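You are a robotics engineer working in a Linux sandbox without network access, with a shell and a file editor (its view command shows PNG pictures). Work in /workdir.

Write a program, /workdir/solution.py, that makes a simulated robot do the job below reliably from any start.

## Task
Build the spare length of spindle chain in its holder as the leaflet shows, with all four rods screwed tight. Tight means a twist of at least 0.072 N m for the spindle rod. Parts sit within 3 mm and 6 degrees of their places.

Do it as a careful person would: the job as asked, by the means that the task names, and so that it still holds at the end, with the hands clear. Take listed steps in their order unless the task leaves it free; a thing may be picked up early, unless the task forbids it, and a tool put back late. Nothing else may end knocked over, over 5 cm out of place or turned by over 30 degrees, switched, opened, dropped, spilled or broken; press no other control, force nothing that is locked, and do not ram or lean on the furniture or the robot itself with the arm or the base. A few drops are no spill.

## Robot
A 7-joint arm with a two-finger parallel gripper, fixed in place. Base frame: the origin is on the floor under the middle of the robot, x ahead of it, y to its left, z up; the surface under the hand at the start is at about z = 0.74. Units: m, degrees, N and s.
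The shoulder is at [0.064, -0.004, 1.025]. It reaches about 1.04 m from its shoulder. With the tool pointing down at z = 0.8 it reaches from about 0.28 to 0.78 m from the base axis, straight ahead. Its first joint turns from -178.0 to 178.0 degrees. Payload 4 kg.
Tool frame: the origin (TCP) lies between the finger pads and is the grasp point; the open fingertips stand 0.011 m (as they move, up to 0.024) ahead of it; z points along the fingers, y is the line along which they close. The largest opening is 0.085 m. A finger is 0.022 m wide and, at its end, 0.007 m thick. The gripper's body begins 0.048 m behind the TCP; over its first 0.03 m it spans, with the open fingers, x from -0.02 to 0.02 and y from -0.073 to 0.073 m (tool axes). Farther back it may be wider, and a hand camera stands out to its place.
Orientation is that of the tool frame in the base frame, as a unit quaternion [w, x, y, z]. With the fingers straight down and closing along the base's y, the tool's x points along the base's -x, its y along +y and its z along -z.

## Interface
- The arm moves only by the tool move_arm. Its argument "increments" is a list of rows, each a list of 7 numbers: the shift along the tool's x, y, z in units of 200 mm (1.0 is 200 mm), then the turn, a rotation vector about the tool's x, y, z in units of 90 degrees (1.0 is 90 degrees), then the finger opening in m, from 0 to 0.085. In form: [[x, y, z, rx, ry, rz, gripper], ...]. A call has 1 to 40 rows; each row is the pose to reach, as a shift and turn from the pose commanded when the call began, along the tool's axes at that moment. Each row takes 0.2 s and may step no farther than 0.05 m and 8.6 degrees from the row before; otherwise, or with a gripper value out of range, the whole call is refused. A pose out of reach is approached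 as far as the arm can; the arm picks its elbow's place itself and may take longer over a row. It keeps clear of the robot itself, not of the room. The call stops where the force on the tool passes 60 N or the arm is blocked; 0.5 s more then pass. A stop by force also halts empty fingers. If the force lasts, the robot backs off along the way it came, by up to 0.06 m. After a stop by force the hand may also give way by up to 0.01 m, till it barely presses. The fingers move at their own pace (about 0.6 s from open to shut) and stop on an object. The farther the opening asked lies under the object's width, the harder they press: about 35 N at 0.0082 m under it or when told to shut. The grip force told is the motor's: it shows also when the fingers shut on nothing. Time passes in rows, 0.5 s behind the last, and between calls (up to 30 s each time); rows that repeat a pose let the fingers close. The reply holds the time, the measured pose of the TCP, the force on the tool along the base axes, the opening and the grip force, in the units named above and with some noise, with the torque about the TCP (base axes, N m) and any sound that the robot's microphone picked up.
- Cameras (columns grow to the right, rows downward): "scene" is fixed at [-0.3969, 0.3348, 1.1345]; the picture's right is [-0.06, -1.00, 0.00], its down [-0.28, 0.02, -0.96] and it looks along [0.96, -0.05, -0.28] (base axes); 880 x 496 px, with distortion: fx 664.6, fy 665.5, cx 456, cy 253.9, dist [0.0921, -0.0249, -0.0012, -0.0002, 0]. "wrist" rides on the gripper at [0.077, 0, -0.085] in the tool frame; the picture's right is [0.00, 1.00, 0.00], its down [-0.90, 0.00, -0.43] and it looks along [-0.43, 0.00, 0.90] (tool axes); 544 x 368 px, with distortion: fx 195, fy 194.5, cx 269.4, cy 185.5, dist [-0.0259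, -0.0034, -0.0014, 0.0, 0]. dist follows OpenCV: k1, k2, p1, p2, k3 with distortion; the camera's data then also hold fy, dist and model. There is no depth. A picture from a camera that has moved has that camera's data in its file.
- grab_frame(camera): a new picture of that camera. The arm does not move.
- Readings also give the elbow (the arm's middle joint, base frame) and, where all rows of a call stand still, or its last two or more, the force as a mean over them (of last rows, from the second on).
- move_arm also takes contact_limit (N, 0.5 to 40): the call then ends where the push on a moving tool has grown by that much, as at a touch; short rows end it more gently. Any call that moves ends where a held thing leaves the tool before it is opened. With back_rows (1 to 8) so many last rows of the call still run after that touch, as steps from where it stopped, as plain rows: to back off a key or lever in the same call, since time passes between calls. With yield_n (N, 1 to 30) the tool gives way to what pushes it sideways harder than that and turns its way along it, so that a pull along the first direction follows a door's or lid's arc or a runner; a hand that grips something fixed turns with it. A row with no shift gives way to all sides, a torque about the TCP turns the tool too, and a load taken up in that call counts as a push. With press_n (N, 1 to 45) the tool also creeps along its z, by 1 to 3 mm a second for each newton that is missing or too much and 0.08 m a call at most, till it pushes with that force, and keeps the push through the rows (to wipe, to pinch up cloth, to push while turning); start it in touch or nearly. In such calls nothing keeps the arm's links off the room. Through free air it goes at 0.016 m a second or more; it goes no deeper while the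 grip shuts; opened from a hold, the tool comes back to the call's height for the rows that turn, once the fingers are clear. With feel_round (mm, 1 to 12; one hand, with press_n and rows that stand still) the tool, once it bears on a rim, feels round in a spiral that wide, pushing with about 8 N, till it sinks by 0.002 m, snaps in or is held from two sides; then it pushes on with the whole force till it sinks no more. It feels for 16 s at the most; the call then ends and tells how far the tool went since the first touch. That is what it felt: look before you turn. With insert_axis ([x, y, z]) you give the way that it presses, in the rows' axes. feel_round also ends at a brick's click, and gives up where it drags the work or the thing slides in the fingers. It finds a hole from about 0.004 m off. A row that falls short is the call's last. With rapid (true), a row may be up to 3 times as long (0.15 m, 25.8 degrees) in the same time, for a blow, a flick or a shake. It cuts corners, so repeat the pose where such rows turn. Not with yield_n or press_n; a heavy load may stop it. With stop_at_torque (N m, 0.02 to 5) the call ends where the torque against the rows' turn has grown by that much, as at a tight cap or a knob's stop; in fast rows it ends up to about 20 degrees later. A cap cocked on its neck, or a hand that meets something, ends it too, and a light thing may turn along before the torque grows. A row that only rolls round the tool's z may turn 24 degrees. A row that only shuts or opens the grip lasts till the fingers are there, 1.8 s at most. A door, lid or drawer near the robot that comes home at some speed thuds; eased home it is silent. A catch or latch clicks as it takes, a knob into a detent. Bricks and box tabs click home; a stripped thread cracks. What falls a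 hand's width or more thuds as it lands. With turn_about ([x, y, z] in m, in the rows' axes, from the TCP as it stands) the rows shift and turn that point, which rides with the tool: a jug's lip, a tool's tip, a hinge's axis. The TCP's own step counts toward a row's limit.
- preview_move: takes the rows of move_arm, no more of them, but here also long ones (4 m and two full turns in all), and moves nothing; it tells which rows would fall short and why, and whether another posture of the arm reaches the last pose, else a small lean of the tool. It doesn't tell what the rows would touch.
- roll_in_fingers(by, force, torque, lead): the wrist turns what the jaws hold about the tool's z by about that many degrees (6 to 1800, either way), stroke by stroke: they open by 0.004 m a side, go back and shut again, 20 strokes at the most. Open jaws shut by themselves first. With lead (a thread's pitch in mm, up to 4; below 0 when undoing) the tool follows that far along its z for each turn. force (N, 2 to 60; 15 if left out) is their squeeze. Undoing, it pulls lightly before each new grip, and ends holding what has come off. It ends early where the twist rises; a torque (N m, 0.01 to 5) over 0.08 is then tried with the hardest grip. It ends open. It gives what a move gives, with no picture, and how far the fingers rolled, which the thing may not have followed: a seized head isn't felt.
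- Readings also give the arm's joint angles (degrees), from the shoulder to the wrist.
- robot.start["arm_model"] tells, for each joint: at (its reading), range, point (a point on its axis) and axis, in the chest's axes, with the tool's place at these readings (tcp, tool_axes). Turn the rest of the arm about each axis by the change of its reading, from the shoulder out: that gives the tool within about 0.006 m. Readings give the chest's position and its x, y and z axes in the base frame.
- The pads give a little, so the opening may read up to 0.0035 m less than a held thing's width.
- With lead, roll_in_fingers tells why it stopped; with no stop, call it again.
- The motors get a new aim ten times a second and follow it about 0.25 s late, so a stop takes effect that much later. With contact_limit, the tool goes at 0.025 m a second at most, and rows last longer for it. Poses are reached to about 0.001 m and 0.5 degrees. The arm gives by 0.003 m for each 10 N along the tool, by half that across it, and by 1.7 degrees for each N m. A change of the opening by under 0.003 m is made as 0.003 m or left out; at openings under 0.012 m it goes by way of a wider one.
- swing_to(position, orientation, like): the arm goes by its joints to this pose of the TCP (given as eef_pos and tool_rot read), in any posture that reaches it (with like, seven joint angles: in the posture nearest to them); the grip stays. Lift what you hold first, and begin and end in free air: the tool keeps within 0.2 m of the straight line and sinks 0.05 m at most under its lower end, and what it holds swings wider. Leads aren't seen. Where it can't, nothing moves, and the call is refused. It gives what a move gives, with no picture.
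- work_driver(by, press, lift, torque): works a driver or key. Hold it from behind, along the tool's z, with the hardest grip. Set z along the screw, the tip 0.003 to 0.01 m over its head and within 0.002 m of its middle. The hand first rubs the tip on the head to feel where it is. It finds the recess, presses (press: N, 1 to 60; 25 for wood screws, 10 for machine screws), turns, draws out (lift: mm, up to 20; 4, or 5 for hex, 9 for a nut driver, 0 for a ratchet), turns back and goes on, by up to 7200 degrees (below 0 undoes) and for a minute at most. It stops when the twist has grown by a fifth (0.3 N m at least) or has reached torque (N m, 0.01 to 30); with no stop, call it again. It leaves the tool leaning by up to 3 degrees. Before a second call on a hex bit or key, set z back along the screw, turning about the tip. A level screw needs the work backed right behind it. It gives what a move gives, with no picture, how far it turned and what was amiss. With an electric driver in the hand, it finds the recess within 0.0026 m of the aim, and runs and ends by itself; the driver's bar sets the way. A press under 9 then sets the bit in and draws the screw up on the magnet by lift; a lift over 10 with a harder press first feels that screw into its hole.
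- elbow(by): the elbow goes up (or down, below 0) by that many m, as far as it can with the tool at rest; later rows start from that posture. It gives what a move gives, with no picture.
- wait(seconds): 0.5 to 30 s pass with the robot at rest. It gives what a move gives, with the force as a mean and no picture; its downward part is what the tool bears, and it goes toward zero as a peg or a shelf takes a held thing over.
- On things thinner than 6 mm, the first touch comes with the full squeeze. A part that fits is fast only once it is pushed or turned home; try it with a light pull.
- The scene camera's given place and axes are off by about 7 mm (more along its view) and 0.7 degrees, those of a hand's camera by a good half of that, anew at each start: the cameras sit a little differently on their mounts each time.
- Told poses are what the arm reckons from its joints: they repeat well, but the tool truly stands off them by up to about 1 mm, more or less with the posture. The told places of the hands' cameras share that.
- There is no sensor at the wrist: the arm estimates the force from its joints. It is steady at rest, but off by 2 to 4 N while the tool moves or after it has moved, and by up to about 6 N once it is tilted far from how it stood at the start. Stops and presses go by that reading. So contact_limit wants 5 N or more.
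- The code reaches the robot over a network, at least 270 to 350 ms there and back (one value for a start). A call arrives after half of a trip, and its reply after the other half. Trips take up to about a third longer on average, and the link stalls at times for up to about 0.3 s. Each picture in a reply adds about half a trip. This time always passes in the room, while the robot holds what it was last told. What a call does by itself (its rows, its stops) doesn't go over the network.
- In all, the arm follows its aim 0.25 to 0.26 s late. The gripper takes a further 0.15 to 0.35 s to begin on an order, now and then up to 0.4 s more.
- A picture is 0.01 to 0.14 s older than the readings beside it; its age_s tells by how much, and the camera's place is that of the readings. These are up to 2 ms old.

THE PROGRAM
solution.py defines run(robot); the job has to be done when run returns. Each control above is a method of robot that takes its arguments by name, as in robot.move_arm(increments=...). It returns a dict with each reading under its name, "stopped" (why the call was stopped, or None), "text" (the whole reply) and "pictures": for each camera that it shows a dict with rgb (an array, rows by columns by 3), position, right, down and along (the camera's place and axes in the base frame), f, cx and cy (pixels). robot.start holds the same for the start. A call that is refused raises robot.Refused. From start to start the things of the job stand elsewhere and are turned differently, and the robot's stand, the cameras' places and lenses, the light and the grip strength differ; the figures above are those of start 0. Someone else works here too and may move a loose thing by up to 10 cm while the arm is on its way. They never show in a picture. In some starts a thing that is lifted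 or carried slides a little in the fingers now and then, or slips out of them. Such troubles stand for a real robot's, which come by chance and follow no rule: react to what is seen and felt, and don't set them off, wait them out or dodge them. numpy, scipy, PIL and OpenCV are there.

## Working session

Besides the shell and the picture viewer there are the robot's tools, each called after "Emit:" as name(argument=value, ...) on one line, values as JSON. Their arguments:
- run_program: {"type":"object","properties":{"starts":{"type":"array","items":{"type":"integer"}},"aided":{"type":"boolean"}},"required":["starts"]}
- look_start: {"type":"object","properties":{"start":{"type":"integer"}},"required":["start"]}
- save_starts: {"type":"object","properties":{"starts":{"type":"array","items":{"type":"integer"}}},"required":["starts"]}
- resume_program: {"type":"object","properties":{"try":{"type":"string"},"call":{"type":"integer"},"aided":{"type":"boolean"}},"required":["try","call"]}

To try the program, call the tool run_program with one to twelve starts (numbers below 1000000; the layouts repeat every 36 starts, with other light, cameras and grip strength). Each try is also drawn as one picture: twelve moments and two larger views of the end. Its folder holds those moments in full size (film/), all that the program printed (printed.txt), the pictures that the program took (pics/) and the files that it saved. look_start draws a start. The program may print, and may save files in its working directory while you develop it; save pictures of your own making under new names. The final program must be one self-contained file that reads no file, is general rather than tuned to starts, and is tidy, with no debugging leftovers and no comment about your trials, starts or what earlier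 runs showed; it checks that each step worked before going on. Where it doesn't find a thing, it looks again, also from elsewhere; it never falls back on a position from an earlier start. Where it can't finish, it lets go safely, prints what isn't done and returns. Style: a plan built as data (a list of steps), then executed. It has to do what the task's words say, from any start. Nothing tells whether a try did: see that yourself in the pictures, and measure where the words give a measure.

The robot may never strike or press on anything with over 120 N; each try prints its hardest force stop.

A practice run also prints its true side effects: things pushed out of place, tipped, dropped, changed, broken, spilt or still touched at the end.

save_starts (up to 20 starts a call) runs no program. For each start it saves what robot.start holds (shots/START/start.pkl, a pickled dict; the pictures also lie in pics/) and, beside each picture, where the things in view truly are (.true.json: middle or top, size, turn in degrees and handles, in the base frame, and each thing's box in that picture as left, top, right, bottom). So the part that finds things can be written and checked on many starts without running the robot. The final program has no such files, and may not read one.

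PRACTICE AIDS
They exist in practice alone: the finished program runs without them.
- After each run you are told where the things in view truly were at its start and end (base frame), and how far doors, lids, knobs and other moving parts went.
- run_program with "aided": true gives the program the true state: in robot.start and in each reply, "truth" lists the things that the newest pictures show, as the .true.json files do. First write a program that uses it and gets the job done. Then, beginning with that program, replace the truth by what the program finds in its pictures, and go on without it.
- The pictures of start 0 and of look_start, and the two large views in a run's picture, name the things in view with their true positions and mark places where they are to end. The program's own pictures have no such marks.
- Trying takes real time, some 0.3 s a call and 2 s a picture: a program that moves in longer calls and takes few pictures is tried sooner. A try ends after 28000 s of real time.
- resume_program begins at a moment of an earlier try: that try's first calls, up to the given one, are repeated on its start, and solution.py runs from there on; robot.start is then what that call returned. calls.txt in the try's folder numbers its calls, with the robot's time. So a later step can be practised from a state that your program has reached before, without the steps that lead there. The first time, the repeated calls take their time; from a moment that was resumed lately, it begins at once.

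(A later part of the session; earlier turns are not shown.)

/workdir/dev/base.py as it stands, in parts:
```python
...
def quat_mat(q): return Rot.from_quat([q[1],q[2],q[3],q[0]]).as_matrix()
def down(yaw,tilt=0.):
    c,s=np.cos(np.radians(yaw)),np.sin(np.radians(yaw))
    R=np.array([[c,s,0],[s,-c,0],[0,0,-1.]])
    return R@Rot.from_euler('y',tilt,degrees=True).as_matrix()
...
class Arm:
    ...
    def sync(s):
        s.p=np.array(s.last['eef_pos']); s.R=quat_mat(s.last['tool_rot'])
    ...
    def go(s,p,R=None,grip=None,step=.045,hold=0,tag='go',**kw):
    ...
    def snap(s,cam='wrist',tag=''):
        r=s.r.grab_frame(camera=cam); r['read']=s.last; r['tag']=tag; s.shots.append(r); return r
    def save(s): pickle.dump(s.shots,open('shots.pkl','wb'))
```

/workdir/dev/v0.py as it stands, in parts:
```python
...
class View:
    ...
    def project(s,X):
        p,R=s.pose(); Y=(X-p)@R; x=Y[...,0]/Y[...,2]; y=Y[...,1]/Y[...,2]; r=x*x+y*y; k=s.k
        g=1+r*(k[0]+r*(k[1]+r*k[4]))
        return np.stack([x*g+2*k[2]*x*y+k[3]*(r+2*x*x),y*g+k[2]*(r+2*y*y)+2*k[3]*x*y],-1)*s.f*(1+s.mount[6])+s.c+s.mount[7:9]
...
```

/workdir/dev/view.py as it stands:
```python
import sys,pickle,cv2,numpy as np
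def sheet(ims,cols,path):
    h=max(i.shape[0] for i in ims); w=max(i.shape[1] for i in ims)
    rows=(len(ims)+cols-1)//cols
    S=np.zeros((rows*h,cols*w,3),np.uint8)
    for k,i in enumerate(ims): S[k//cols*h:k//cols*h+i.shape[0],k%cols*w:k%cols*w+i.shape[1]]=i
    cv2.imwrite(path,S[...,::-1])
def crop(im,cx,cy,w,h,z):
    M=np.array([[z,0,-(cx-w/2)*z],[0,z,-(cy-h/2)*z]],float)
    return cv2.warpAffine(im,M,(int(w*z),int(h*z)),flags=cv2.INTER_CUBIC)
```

Emit:
resume_program(try="runs/007_start0", call=168, aided=true)

```text
start 0: the program ran to its end; ended at 513 s after 18 calls; force stops 0; side effects: ch rod is still touched; picture: runs/008_start0/film.png
truly, at the start (base frame, m): inner link middle [0.363, 0.163, 0.748], turned -109.0 degrees; pin link middle [0.527, 0.381, 0.755], turned -20.0 degrees; steel bush middle [0.401, 0.241, 0.748], turned 59.0 degrees; outer plate middle [0.391, 0.437, 0.754], turned -39.0 degrees; pin link middle [0.267, 0.265, 0.755], turned 146.0 degrees; steel bush middle [0.295, 0.503, 0.748], turned 70.0 degrees; outer plate middle [0.416, 0.458, 0.754], turned -45.0 degrees; spindle collar middle [0.292, 0.309, 0.751], turned 141.0 degrees; spindle collar middle [0.565, 0.087, 0.751], turned 139.0 degrees; spindle collar middle [0.472, 0.053, 0.751], turned 48.0 degrees; spindle collar middle [0.561, 0.286, 0.751], turned -3.0 degrees; spindle rod middle [0.621, 0.235, 0.811], turned 135.0 degrees; spindle rod middle [0.655, 0.201, 0.811], turned 135.0 degrees; spindle rod middle [0.689, 0.167, 0.811], turned 135.0 degrees; spindle rod middle [0.723, 0.133, 0.811], turned 135.0 degrees
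truly, at the end (base frame, m): inner link middle [0.47, 0.286, 0.764], turned -45.0 degrees; pin link middle [0.495, 0.261, 0.767], turned -46.0 degrees; steel bush middle [0.433, 0.323, 0.763], turned 21.0 degrees; outer plate middle [0.445, 0.31, 0.774], turned -47.0 degrees; pin link middle [0.445, 0.311, 0.768], turned 133.0 degrees; steel bush middle [0.507, 0.248, 0.763], turned 65.0 degrees; outer plate middle [0.495, 0.261, 0.774], turned -45.0 degrees; spindle collar middle [0.292, 0.309, 0.751], turned 141.0 degrees; spindle collar middle [0.565, 0.087, 0.751], turned 139.0 degrees; spindle collar middle [0.472, 0.053, 0.751], turned 48.0 degrees; spindle collar middle [0.561, 0.286, 0.751], turned -3.0 degrees; spindle rod middle [0.433, 0.324, 0.841], turned 135.0 degrees; spindle rod middle [0.655, 0.201, 0.811], turned 135.0 degrees; spindle rod middle [0.689, 0.167, 0.811], turned 135.0 degrees; spindle rod middle [0.723, 0.133, 0.811], turned 135.0 degrees; leaflet middle [0.707, 0.46, 0.873], turned -42.0 degrees
turn -180 [0.4335, 0.3206, 0.906] err [ 0.8 -1.1  0. ] F [1.4, 0.4, 1.0] T [0.05, 0.27, 0.04] op 0.016 0.2 j7 -63.3 t 393.0
roll {'by': 720, 'force': 15, 'torque': 0.1, 'lead': 1.0} [0.4326, 0.3226, 0.9053] err [-0.9  2.  -0.7] F [0.0, 0.3, 1.5] T [-0.04, 0.07, 0.07] op 0.0128 0.0 j7 -94.2 t 450.5 mean force: [-0.07, 0.3, 1.28] fingers rolled: 410.0 strokes: 6 stopped: the twist at the wrist rose to the torque asked for
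[]
    rolled [('pin', 0.767, 0, -45.0), ('pin', 0.767, 0, 134.0), ('spi', 0.841, 0, 137.0)]
roll {'by': 90, 'force': 30, 'torque': 0.1, 'lead': 1.0} [0.4324, 0.3228, 0.9053] err [-0.2  0.2  0. ] F [0.6, 0.7, 1.3] T [-0.01, 0.16, -0.06] op 0.0128 0.1 j7 -144.1 t 466.5 mean force: [0.51, 0.82, 1.32] fingers rolled: 43.0 strokes: 2 stopped: the twist at the wrist rose to the torque asked for
[]
    rolled [('pin', 0.767, 0, -46.0), ('pin', 0.767, 0, 134.0), ('spi', 0.841, 0, 137.0)]
roll {'by': 90, 'force': 30, 'torque': 0.1} [0.4323, 0.3235, 0.9055] err [-0.1  0.7  0.2] F [2.9, 1.3, 2.8] T [-0.19, 0.38, -0.02] op 0.0128 0.0 j7 -171.7 t 498.0 mean force: [3.04, 1.44, 2.67] fingers rolled: 90.0 strokes: 3
[]
    rolled [('pin', 0.767, 0, -46.0), ('pin', 0.767, 0, 133.0), ('spi', 0.841, 0, 135.0)]
turn -90 [0.432, 0.3234, 0.9054] err [-0.3 -0.1 -0.1] F [0.5, 2.0, 2.4] T [-0.18, 0.06, -0.03] op 0.016 0.0 j7 -94.9 t 501.4
turn 30 [0.432, 0.323, 0.9054] err [ 0.  -0.4  0. ] F [1.1, 1.5, 2.0] T [-0.17, 0.2, 0.14] op 0.016 0.1 j7 -121.2 t 503.4
turn 0 [0.4321, 0.3228, 0.9058] err [ 0.1 -0.2  0.4] F [1.0, 1.3, 2.3] T [-0.16, 0.18, 0.14] op 0.0067 34.7 j7 -121.1 t 505.0 mean force: [1.01, 1.38, 2.09]
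turn 6 [0.432, 0.3228, 0.9058] err [-0.1  0.   0. ] F [2.7, 0.0, 1.9] T [0.01, 0.47, 0.03] op 0.0067 34.7 j7 -126.4 t 506.4
    t [('pin', 0.767, 0, -46.0), ('pin', 0.768, 1, 133.0), ('spi', 0.841, 1, 135.0)]
turn 6 [0.4321, 0.3228, 0.9058] err [0.1 0.  0. ] F [0.4, 0.3, 1.9] T [-0.12, -0.06, 0.07] op 0.0067 34.4 j7 -131.3 t 508.5
    t [('pin', 0.767, 0, -46.0), ('pin', 0.768, 1, 133.0), ('spi', 0.841, 1, 135.0)]
turn 6 [0.4324, 0.3233, 0.9058] err [0.3 0.5 0. ] F [1.7, 1.4, 1.7] T [-0.23, 0.24, 0.19] op 0.0067 34.2 j7 -135.9 t 510.6
    t [('pin', 0.767, 0, -46.0), ('pin', 0.768, 0, 133.0), ('spi', 0.841, 0, 135.0)]
turn 6 [0.4324, 0.3231, 0.9058] err [ 0.  -0.2  0. ] F [0.8, -0.5, 2.3] T [0.14, 0.18, 0.13] op 0.0067 34.5 j7 -141.1 t 512.7
    t [('pin', 0.767, 0, -46.0), ('pin', 0.768, 0, 133.0), ('spi', 0.841, 0, 135.0)]
```

```bash
cd /workdir; tail -18 runs/008_start0/calls.txt | head -3; cat dev/base.py > solution.py; cat >> solution.py <<'E'
def run(robot):
    a=Arm(robot)
    def tr(tag):
        r=robot.grab_frame(camera='wrist'); print('   ',tag,[(t['name'][:3],t['centre'][2],t['tilt'],t['yaw']) for t in r['truth'] if t['name'] in('pin link',) or (t['name']=='spindle rod' and t['centre'][2]>.812)])
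    def roll(**kw):
        a.last=robot.roll_in_fingers(**kw); L=a.last; print(kw,L['time_s'],L['joint angles'][6],L['text'].split('fingers rolled')[-1].replace('\n',' '),[l for l in L['text'].split('\n') if 'sound' in l or 'heard' in l]); a.sync(); tr('')
    def turn(deg,grip,rows,**kw):
        a.last=robot.move_arm(increments=[[0,0,0,0,0,deg*k/rows/90,grip] for k in range(1,rows+1)],**kw); a.sync()
    for t in (.08,.12,.15,.2):
        roll(by=60,force=30,torque=t,lead=1.); turn(-50,.018,4)
    a.grip=.018; a.go(a.p-[0,0,.016])
    for t in (.12,.15,.2,.3,.5):
        roll(by=60,force=30,torque=t,lead=1.); turn(-50,.018,4)
    a.go(a.p+[0,0,.06])
E
```

```text
169 393.0 s move_arm
170 450.5 s roll_in_fingers
171 450.9 s grab_frame
```

Emit:
resume_program(try="runs/008_start0", call=170, aided=true)

```text
start 0: the program ran to its end; ended at 561 s after 29 calls; force stops 0; side effects: none; picture: runs/009_start0/film.png
truly, at the start (base frame, m): inner link middle [0.363, 0.163, 0.748], turned -109.0 degrees; pin link middle [0.527, 0.381, 0.755], turned -20.0 degrees; steel bush middle [0.401, 0.241, 0.748], turned 59.0 degrees; outer plate middle [0.391, 0.437, 0.754], turned -39.0 degrees; pin link middle [0.267, 0.265, 0.755], turned 146.0 degrees; steel bush middle [0.295, 0.503, 0.748], turned 70.0 degrees; outer plate middle [0.416, 0.458, 0.754], turned -45.0 degrees; spindle collar middle [0.292, 0.309, 0.751], turned 141.0 degrees; spindle collar middle [0.565, 0.087, 0.751], turned 139.0 degrees; spindle collar middle [0.472, 0.053, 0.751], turned 48.0 degrees; spindle collar middle [0.561, 0.286, 0.751], turned -3.0 degrees; spindle rod middle [0.621, 0.235, 0.811], turned 135.0 degrees; spindle rod middle [0.655, 0.201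, 0.811], turned 135.0 degrees; spindle rod middle [0.689, 0.167, 0.811], turned 135.0 degrees; spindle rod middle [0.723, 0.133, 0.811], turned 135.0 degrees
truly, at the end (base frame, m): inner link middle [0.47, 0.286, 0.763], turned -45.0 degrees; pin link middle [0.495, 0.261, 0.767], turned -46.0 degrees; steel bush middle [0.434, 0.323, 0.763], turned 21.0 degrees; outer plate middle [0.446, 0.31, 0.773], turned -47.0 degrees; pin link middle [0.446, 0.311, 0.767], turned 133.0 degrees; steel bush middle [0.507, 0.248, 0.763], turned 66.0 degrees; outer plate middle [0.495, 0.261, 0.773], turned -46.0 degrees; spindle collar middle [0.292, 0.309, 0.751], turned 141.0 degrees; spindle collar middle [0.565, 0.087, 0.751], turned 139.0 degrees; spindle collar middle [0.472, 0.053, 0.751], turned 48.0 degrees; spindle collar middle [0.561, 0.286, 0.751], turned -3.0 degrees; spindle rod middle [0.434, 0.324, 0.841], turned 129.0 degrees; spindle rod middle [0.655, 0.201, 0.811], turned 135.0 degrees; spindle rod middle [0.689, 0.167, 0.811], turned 135.0 degrees; spindle rod middle [0.723, 0.133, 0.811], turned 135.0 degrees; leaflet middle [0.707, 0.46, 0.873], turned -42.0 degrees
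{'by': 60, 'force': 30, 'torque': 0.08, 'lead': 1.0} 463.7 -118.2 : 22.0 strokes: 2 stopped: the twist at the wrist rose to the torque asked for []
     [('pin', 0.767, 0, -46.0), ('pin', 0.767, 0, 134.0), ('spi', 0.841, 0, 137.0)]
{'by': 60, 'force': 30, 'torque': 0.12, 'lead': 1.0} 474.6 -129.3 : 60.0 strokes: 1 []
     [('pin', 0.767, 0, -46.0), ('pin', 0.767, 0, 133.0), ('spi', 0.841, 0, 136.0)]
{'by': 60, 'force': 30, 'torque': 0.15, 'lead': 1.0} 484.7 -138.8 : 60.0 strokes: 1 []
     [('pin', 0.767, 0, -46.0), ('pin', 0.767, 0, 133.0), ('spi', 0.841, 0, 136.0)]
{'by': 60, 'force': 30, 'torque': 0.2, 'lead': 1.0} 495.0 -147.4 : 60.0 strokes: 1 []
     [('pin', 0.767, 0, -46.0), ('pin', 0.767, 0, 133.0), ('spi', 0.841, 0, 135.0)]
go [0.4326, 0.3223, 0.8886] err [-0.2 -0.4 -0.2] F [0.6, 0.4, 2.1] T [-0.05, 0.15, 0.08] op 0.0179 0.1 j7 -103.9 t 498.3
{'by': 60, 'force': 30, 'torque': 0.12, 'lead': 1.0} 511.7 -121.1 : 2.0 strokes: 2 stopped: the twist at the wrist rose to the torque asked for []
     [('pin', 0.767, 0, -46.0), ('pin', 0.767, 0, 135.0), ('spi', 0.841, 0, 133.0)]
{'by': 60, 'force': 30, 'torque': 0.15, 'lead': 1.0} 526.8 -101.6 : 12.0 strokes: 2 stopped: the twist at the wrist rose to the torque asked for []
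     [('pin', 0.767, 0, -46.0), ('pin', 0.767, 0, 135.0), ('spi', 0.841, 0, 132.0)]
{'by': 60, 'force': 30, 'torque': 0.2, 'lead': 1.0} 537.6 -110.1 : 60.0 strokes: 1 []
     [('pin', 0.767, 0, -46.0), ('pin', 0.767, 0, 133.0), ('spi', 0.841, 0, 130.0)]
{'by': 60, 'force': 30, 'torque': 0.3, 'lead': 1.0} 547.8 -118.6 : 60.0 strokes: 1 []
     [('pin', 0.767, 0, -46.0), ('pin', 0.767, 0, 133.0), ('spi', 0.841, 0, 129.0)]
{'by': 60, 'force': 30, 'torque': 0.5, 'lead': 1.0} 556.9 -127.2 : 60.0 strokes: 1 []
     [('pin', 0.767, 0, -46.0), ('pin', 0.767, 0, 133.0), ('spi', 0.841, 0, 129.0)]
go [0.4331, 0.3219, 0.9495] err [-0.1  0.3  0.9] F [2.0, 0.5, 1.5] T [-0.01, 0.42, 0.11] op 0.0168 0.0 j7 -85.7 t 560.5
```

```bash
cd /workdir
cat dev/base.py > solution.py; cat >> solution.py <<'E'
def run(robot):
    a=Arm(robot)
    P=[.17,.42,.87]
    a.go([.2,.42,1.0],down(180))
    for yaw,g in ((177,.085),(177,.055),(177,.016),(87,.016),(87,.085)):
        a.go(P,down(yaw),grip=g,hold=4); a.snap('scene'); a.snap()
    a.save()
E
```

```text
(no output)
```

Emit:
run_program(starts=[0], aided=true)

```text
start 0: the program ran to its end; ended at 23 s after 16 calls; force stops 0; side effects: none; picture: runs/010_start0/film.png
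truly, at the start (base frame, m): inner link middle [0.363, 0.163, 0.748], turned -109.0 degrees; pin link middle [0.527, 0.381, 0.755], turned -20.0 degrees; steel bush middle [0.401, 0.241, 0.748], turned 59.0 degrees; outer plate middle [0.391, 0.437, 0.754], turned -39.0 degrees; pin link middle [0.267, 0.265, 0.755], turned 146.0 degrees; steel bush middle [0.295, 0.503, 0.748], turned 70.0 degrees; outer plate middle [0.416, 0.458, 0.754], turned -45.0 degrees; spindle collar middle [0.292, 0.309, 0.751], turned 141.0 degrees; spindle collar middle [0.565, 0.087, 0.751], turned 139.0 degrees; spindle collar middle [0.472, 0.053, 0.751], turned 48.0 degrees; spindle collar middle [0.561, 0.286, 0.751], turned -3.0 degrees; spindle rod middle [0.621, 0.235, 0.811], turned 135.0 degrees; spindle rod middle [0.655, 0.201, 0.811], turned 135.0 degrees; spindle rod middle [0.689, 0.167, 0.811], turned 135.0 degrees; spindle rod middle [0.723, 0.133, 0.811], turned 135.0 degrees
truly, at the end (base frame, m): inner link middle [0.363, 0.163, 0.748], turned -109.0 degrees; pin link middle [0.527, 0.381, 0.755], turned -20.0 degrees; steel bush middle [0.401, 0.241, 0.748], turned 59.0 degrees; outer plate middle [0.391, 0.437, 0.754], turned -39.0 degrees; pin link middle [0.267, 0.265, 0.755], turned 146.0 degrees; steel bush middle [0.295, 0.503, 0.748], turned 70.0 degrees; outer plate middle [0.416, 0.458, 0.754], turned -45.0 degrees; spindle collar middle [0.292, 0.309, 0.751], turned 141.0 degrees; spindle collar middle [0.565, 0.087, 0.751], turned 139.0 degrees; spindle collar middle [0.472, 0.053, 0.751], turned 48.0 degrees; spindle collar middle [0.561, 0.286, 0.751], turned -3.0 degrees; spindle rod middle [0.621, 0.235, 0.811], turned 135.0 degrees; spindle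 rod middle [0.655, 0.201, 0.811], turned 135.0 degrees; spindle rod middle [0.689, 0.167, 0.811], turned 135.0 degrees; spindle rod middle [0.723, 0.133, 0.811], turned 135.0 degrees
go [0.2016, 0.4199, 1.0007] err [ 1.6 -0.1  0.7] F [0.2, 0.7, -0.6] T [-0.11, 0.02, -0.07] op 0.0851 0.1 j7 105.9 t 2.3
go [0.1703, 0.4204, 0.8703] err [0.3 0.4 0.3] F [1.2, -0.4, 0.6] T [0.06, 0.21, 0.12] op 0.0851 0.0 j7 97.8 t 5.4 mean force: [0.5, 0.96, 0.33]
go [0.1704, 0.4202, 0.8702] err [0.4 0.2 0.2] F [1.3, -0.5, 0.6] T [0.08, 0.24, 0.13] op 0.0552 0.1 j7 97.8 t 9.1 mean force: [1.32, -0.38, 0.51]
go [0.1704, 0.4202, 0.8702] err [0.4 0.2 0.2] F [1.4, -0.3, 0.5] T [0.05, 0.24, 0.12] op 0.016 0.0 j7 97.8 t 12.7 mean force: [1.33, -0.4, 0.5]
go [0.1703, 0.4206, 0.8697] err [ 0.3  0.6 -0.3] F [1.5, 0.0, -0.6] T [0.05, 0.16, -0.05] op 0.016 0.1 j7 22.9 t 17.8 mean force: [1.25, -0.16, -0.35]
go [0.1703, 0.4207, 0.8698] err [ 0.3  0.7 -0.2] F [1.4, 0.0, -0.7] T [0.05, 0.13, -0.04] op 0.0851 0.0 j7 22.9 t 21.8 mean force: [1.28, -0.18, -0.55]
```

```bash
cd /workdir/dev; cat > hand.py <<'E'
from v0 import *
from view import *
import glob
S=pickle.load(open(sorted(glob.glob('runs/*_start0/shots.pkl'))[-1],'rb'))[::2]
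ims=[]
for k,ax in ((0,1),(2,1),(3,0)):
    s=S[k]; w=View(s['pictures']['scene'],np.zeros(9)); R=quat_mat(s['read']['tool_rot']); p=np.array(s['read']['eef_pos'])
    res=.0005; a,z=np.meshgrid(np.arange(-.13,.13,res),np.arange(-.34,.04,res))
    u=w.project(p+a[...,None]*R[:,ax]+z[...,None]*R[:,2]).astype(np.float32); im=cv2.remap(w.rgb,u[...,0],u[...,1],cv2.INTER_CUBIC); im=((im/255.)**.6*255).astype(np.uint8)
    for t in np.arange(-.12,.121,.02):
        for q in np.arange(-.32,.041,.02): cv2.circle(im,(int((t+.13)/res),int((q+.34)/res)),2 if abs(t)<1e-6 or abs(q)<1e-6 else 1,(255,0,0),-1)
    ims.append(im)
sheet(ims,3,'pics/a.png')
E
python3 hand.py
```

```text
(no output)
```

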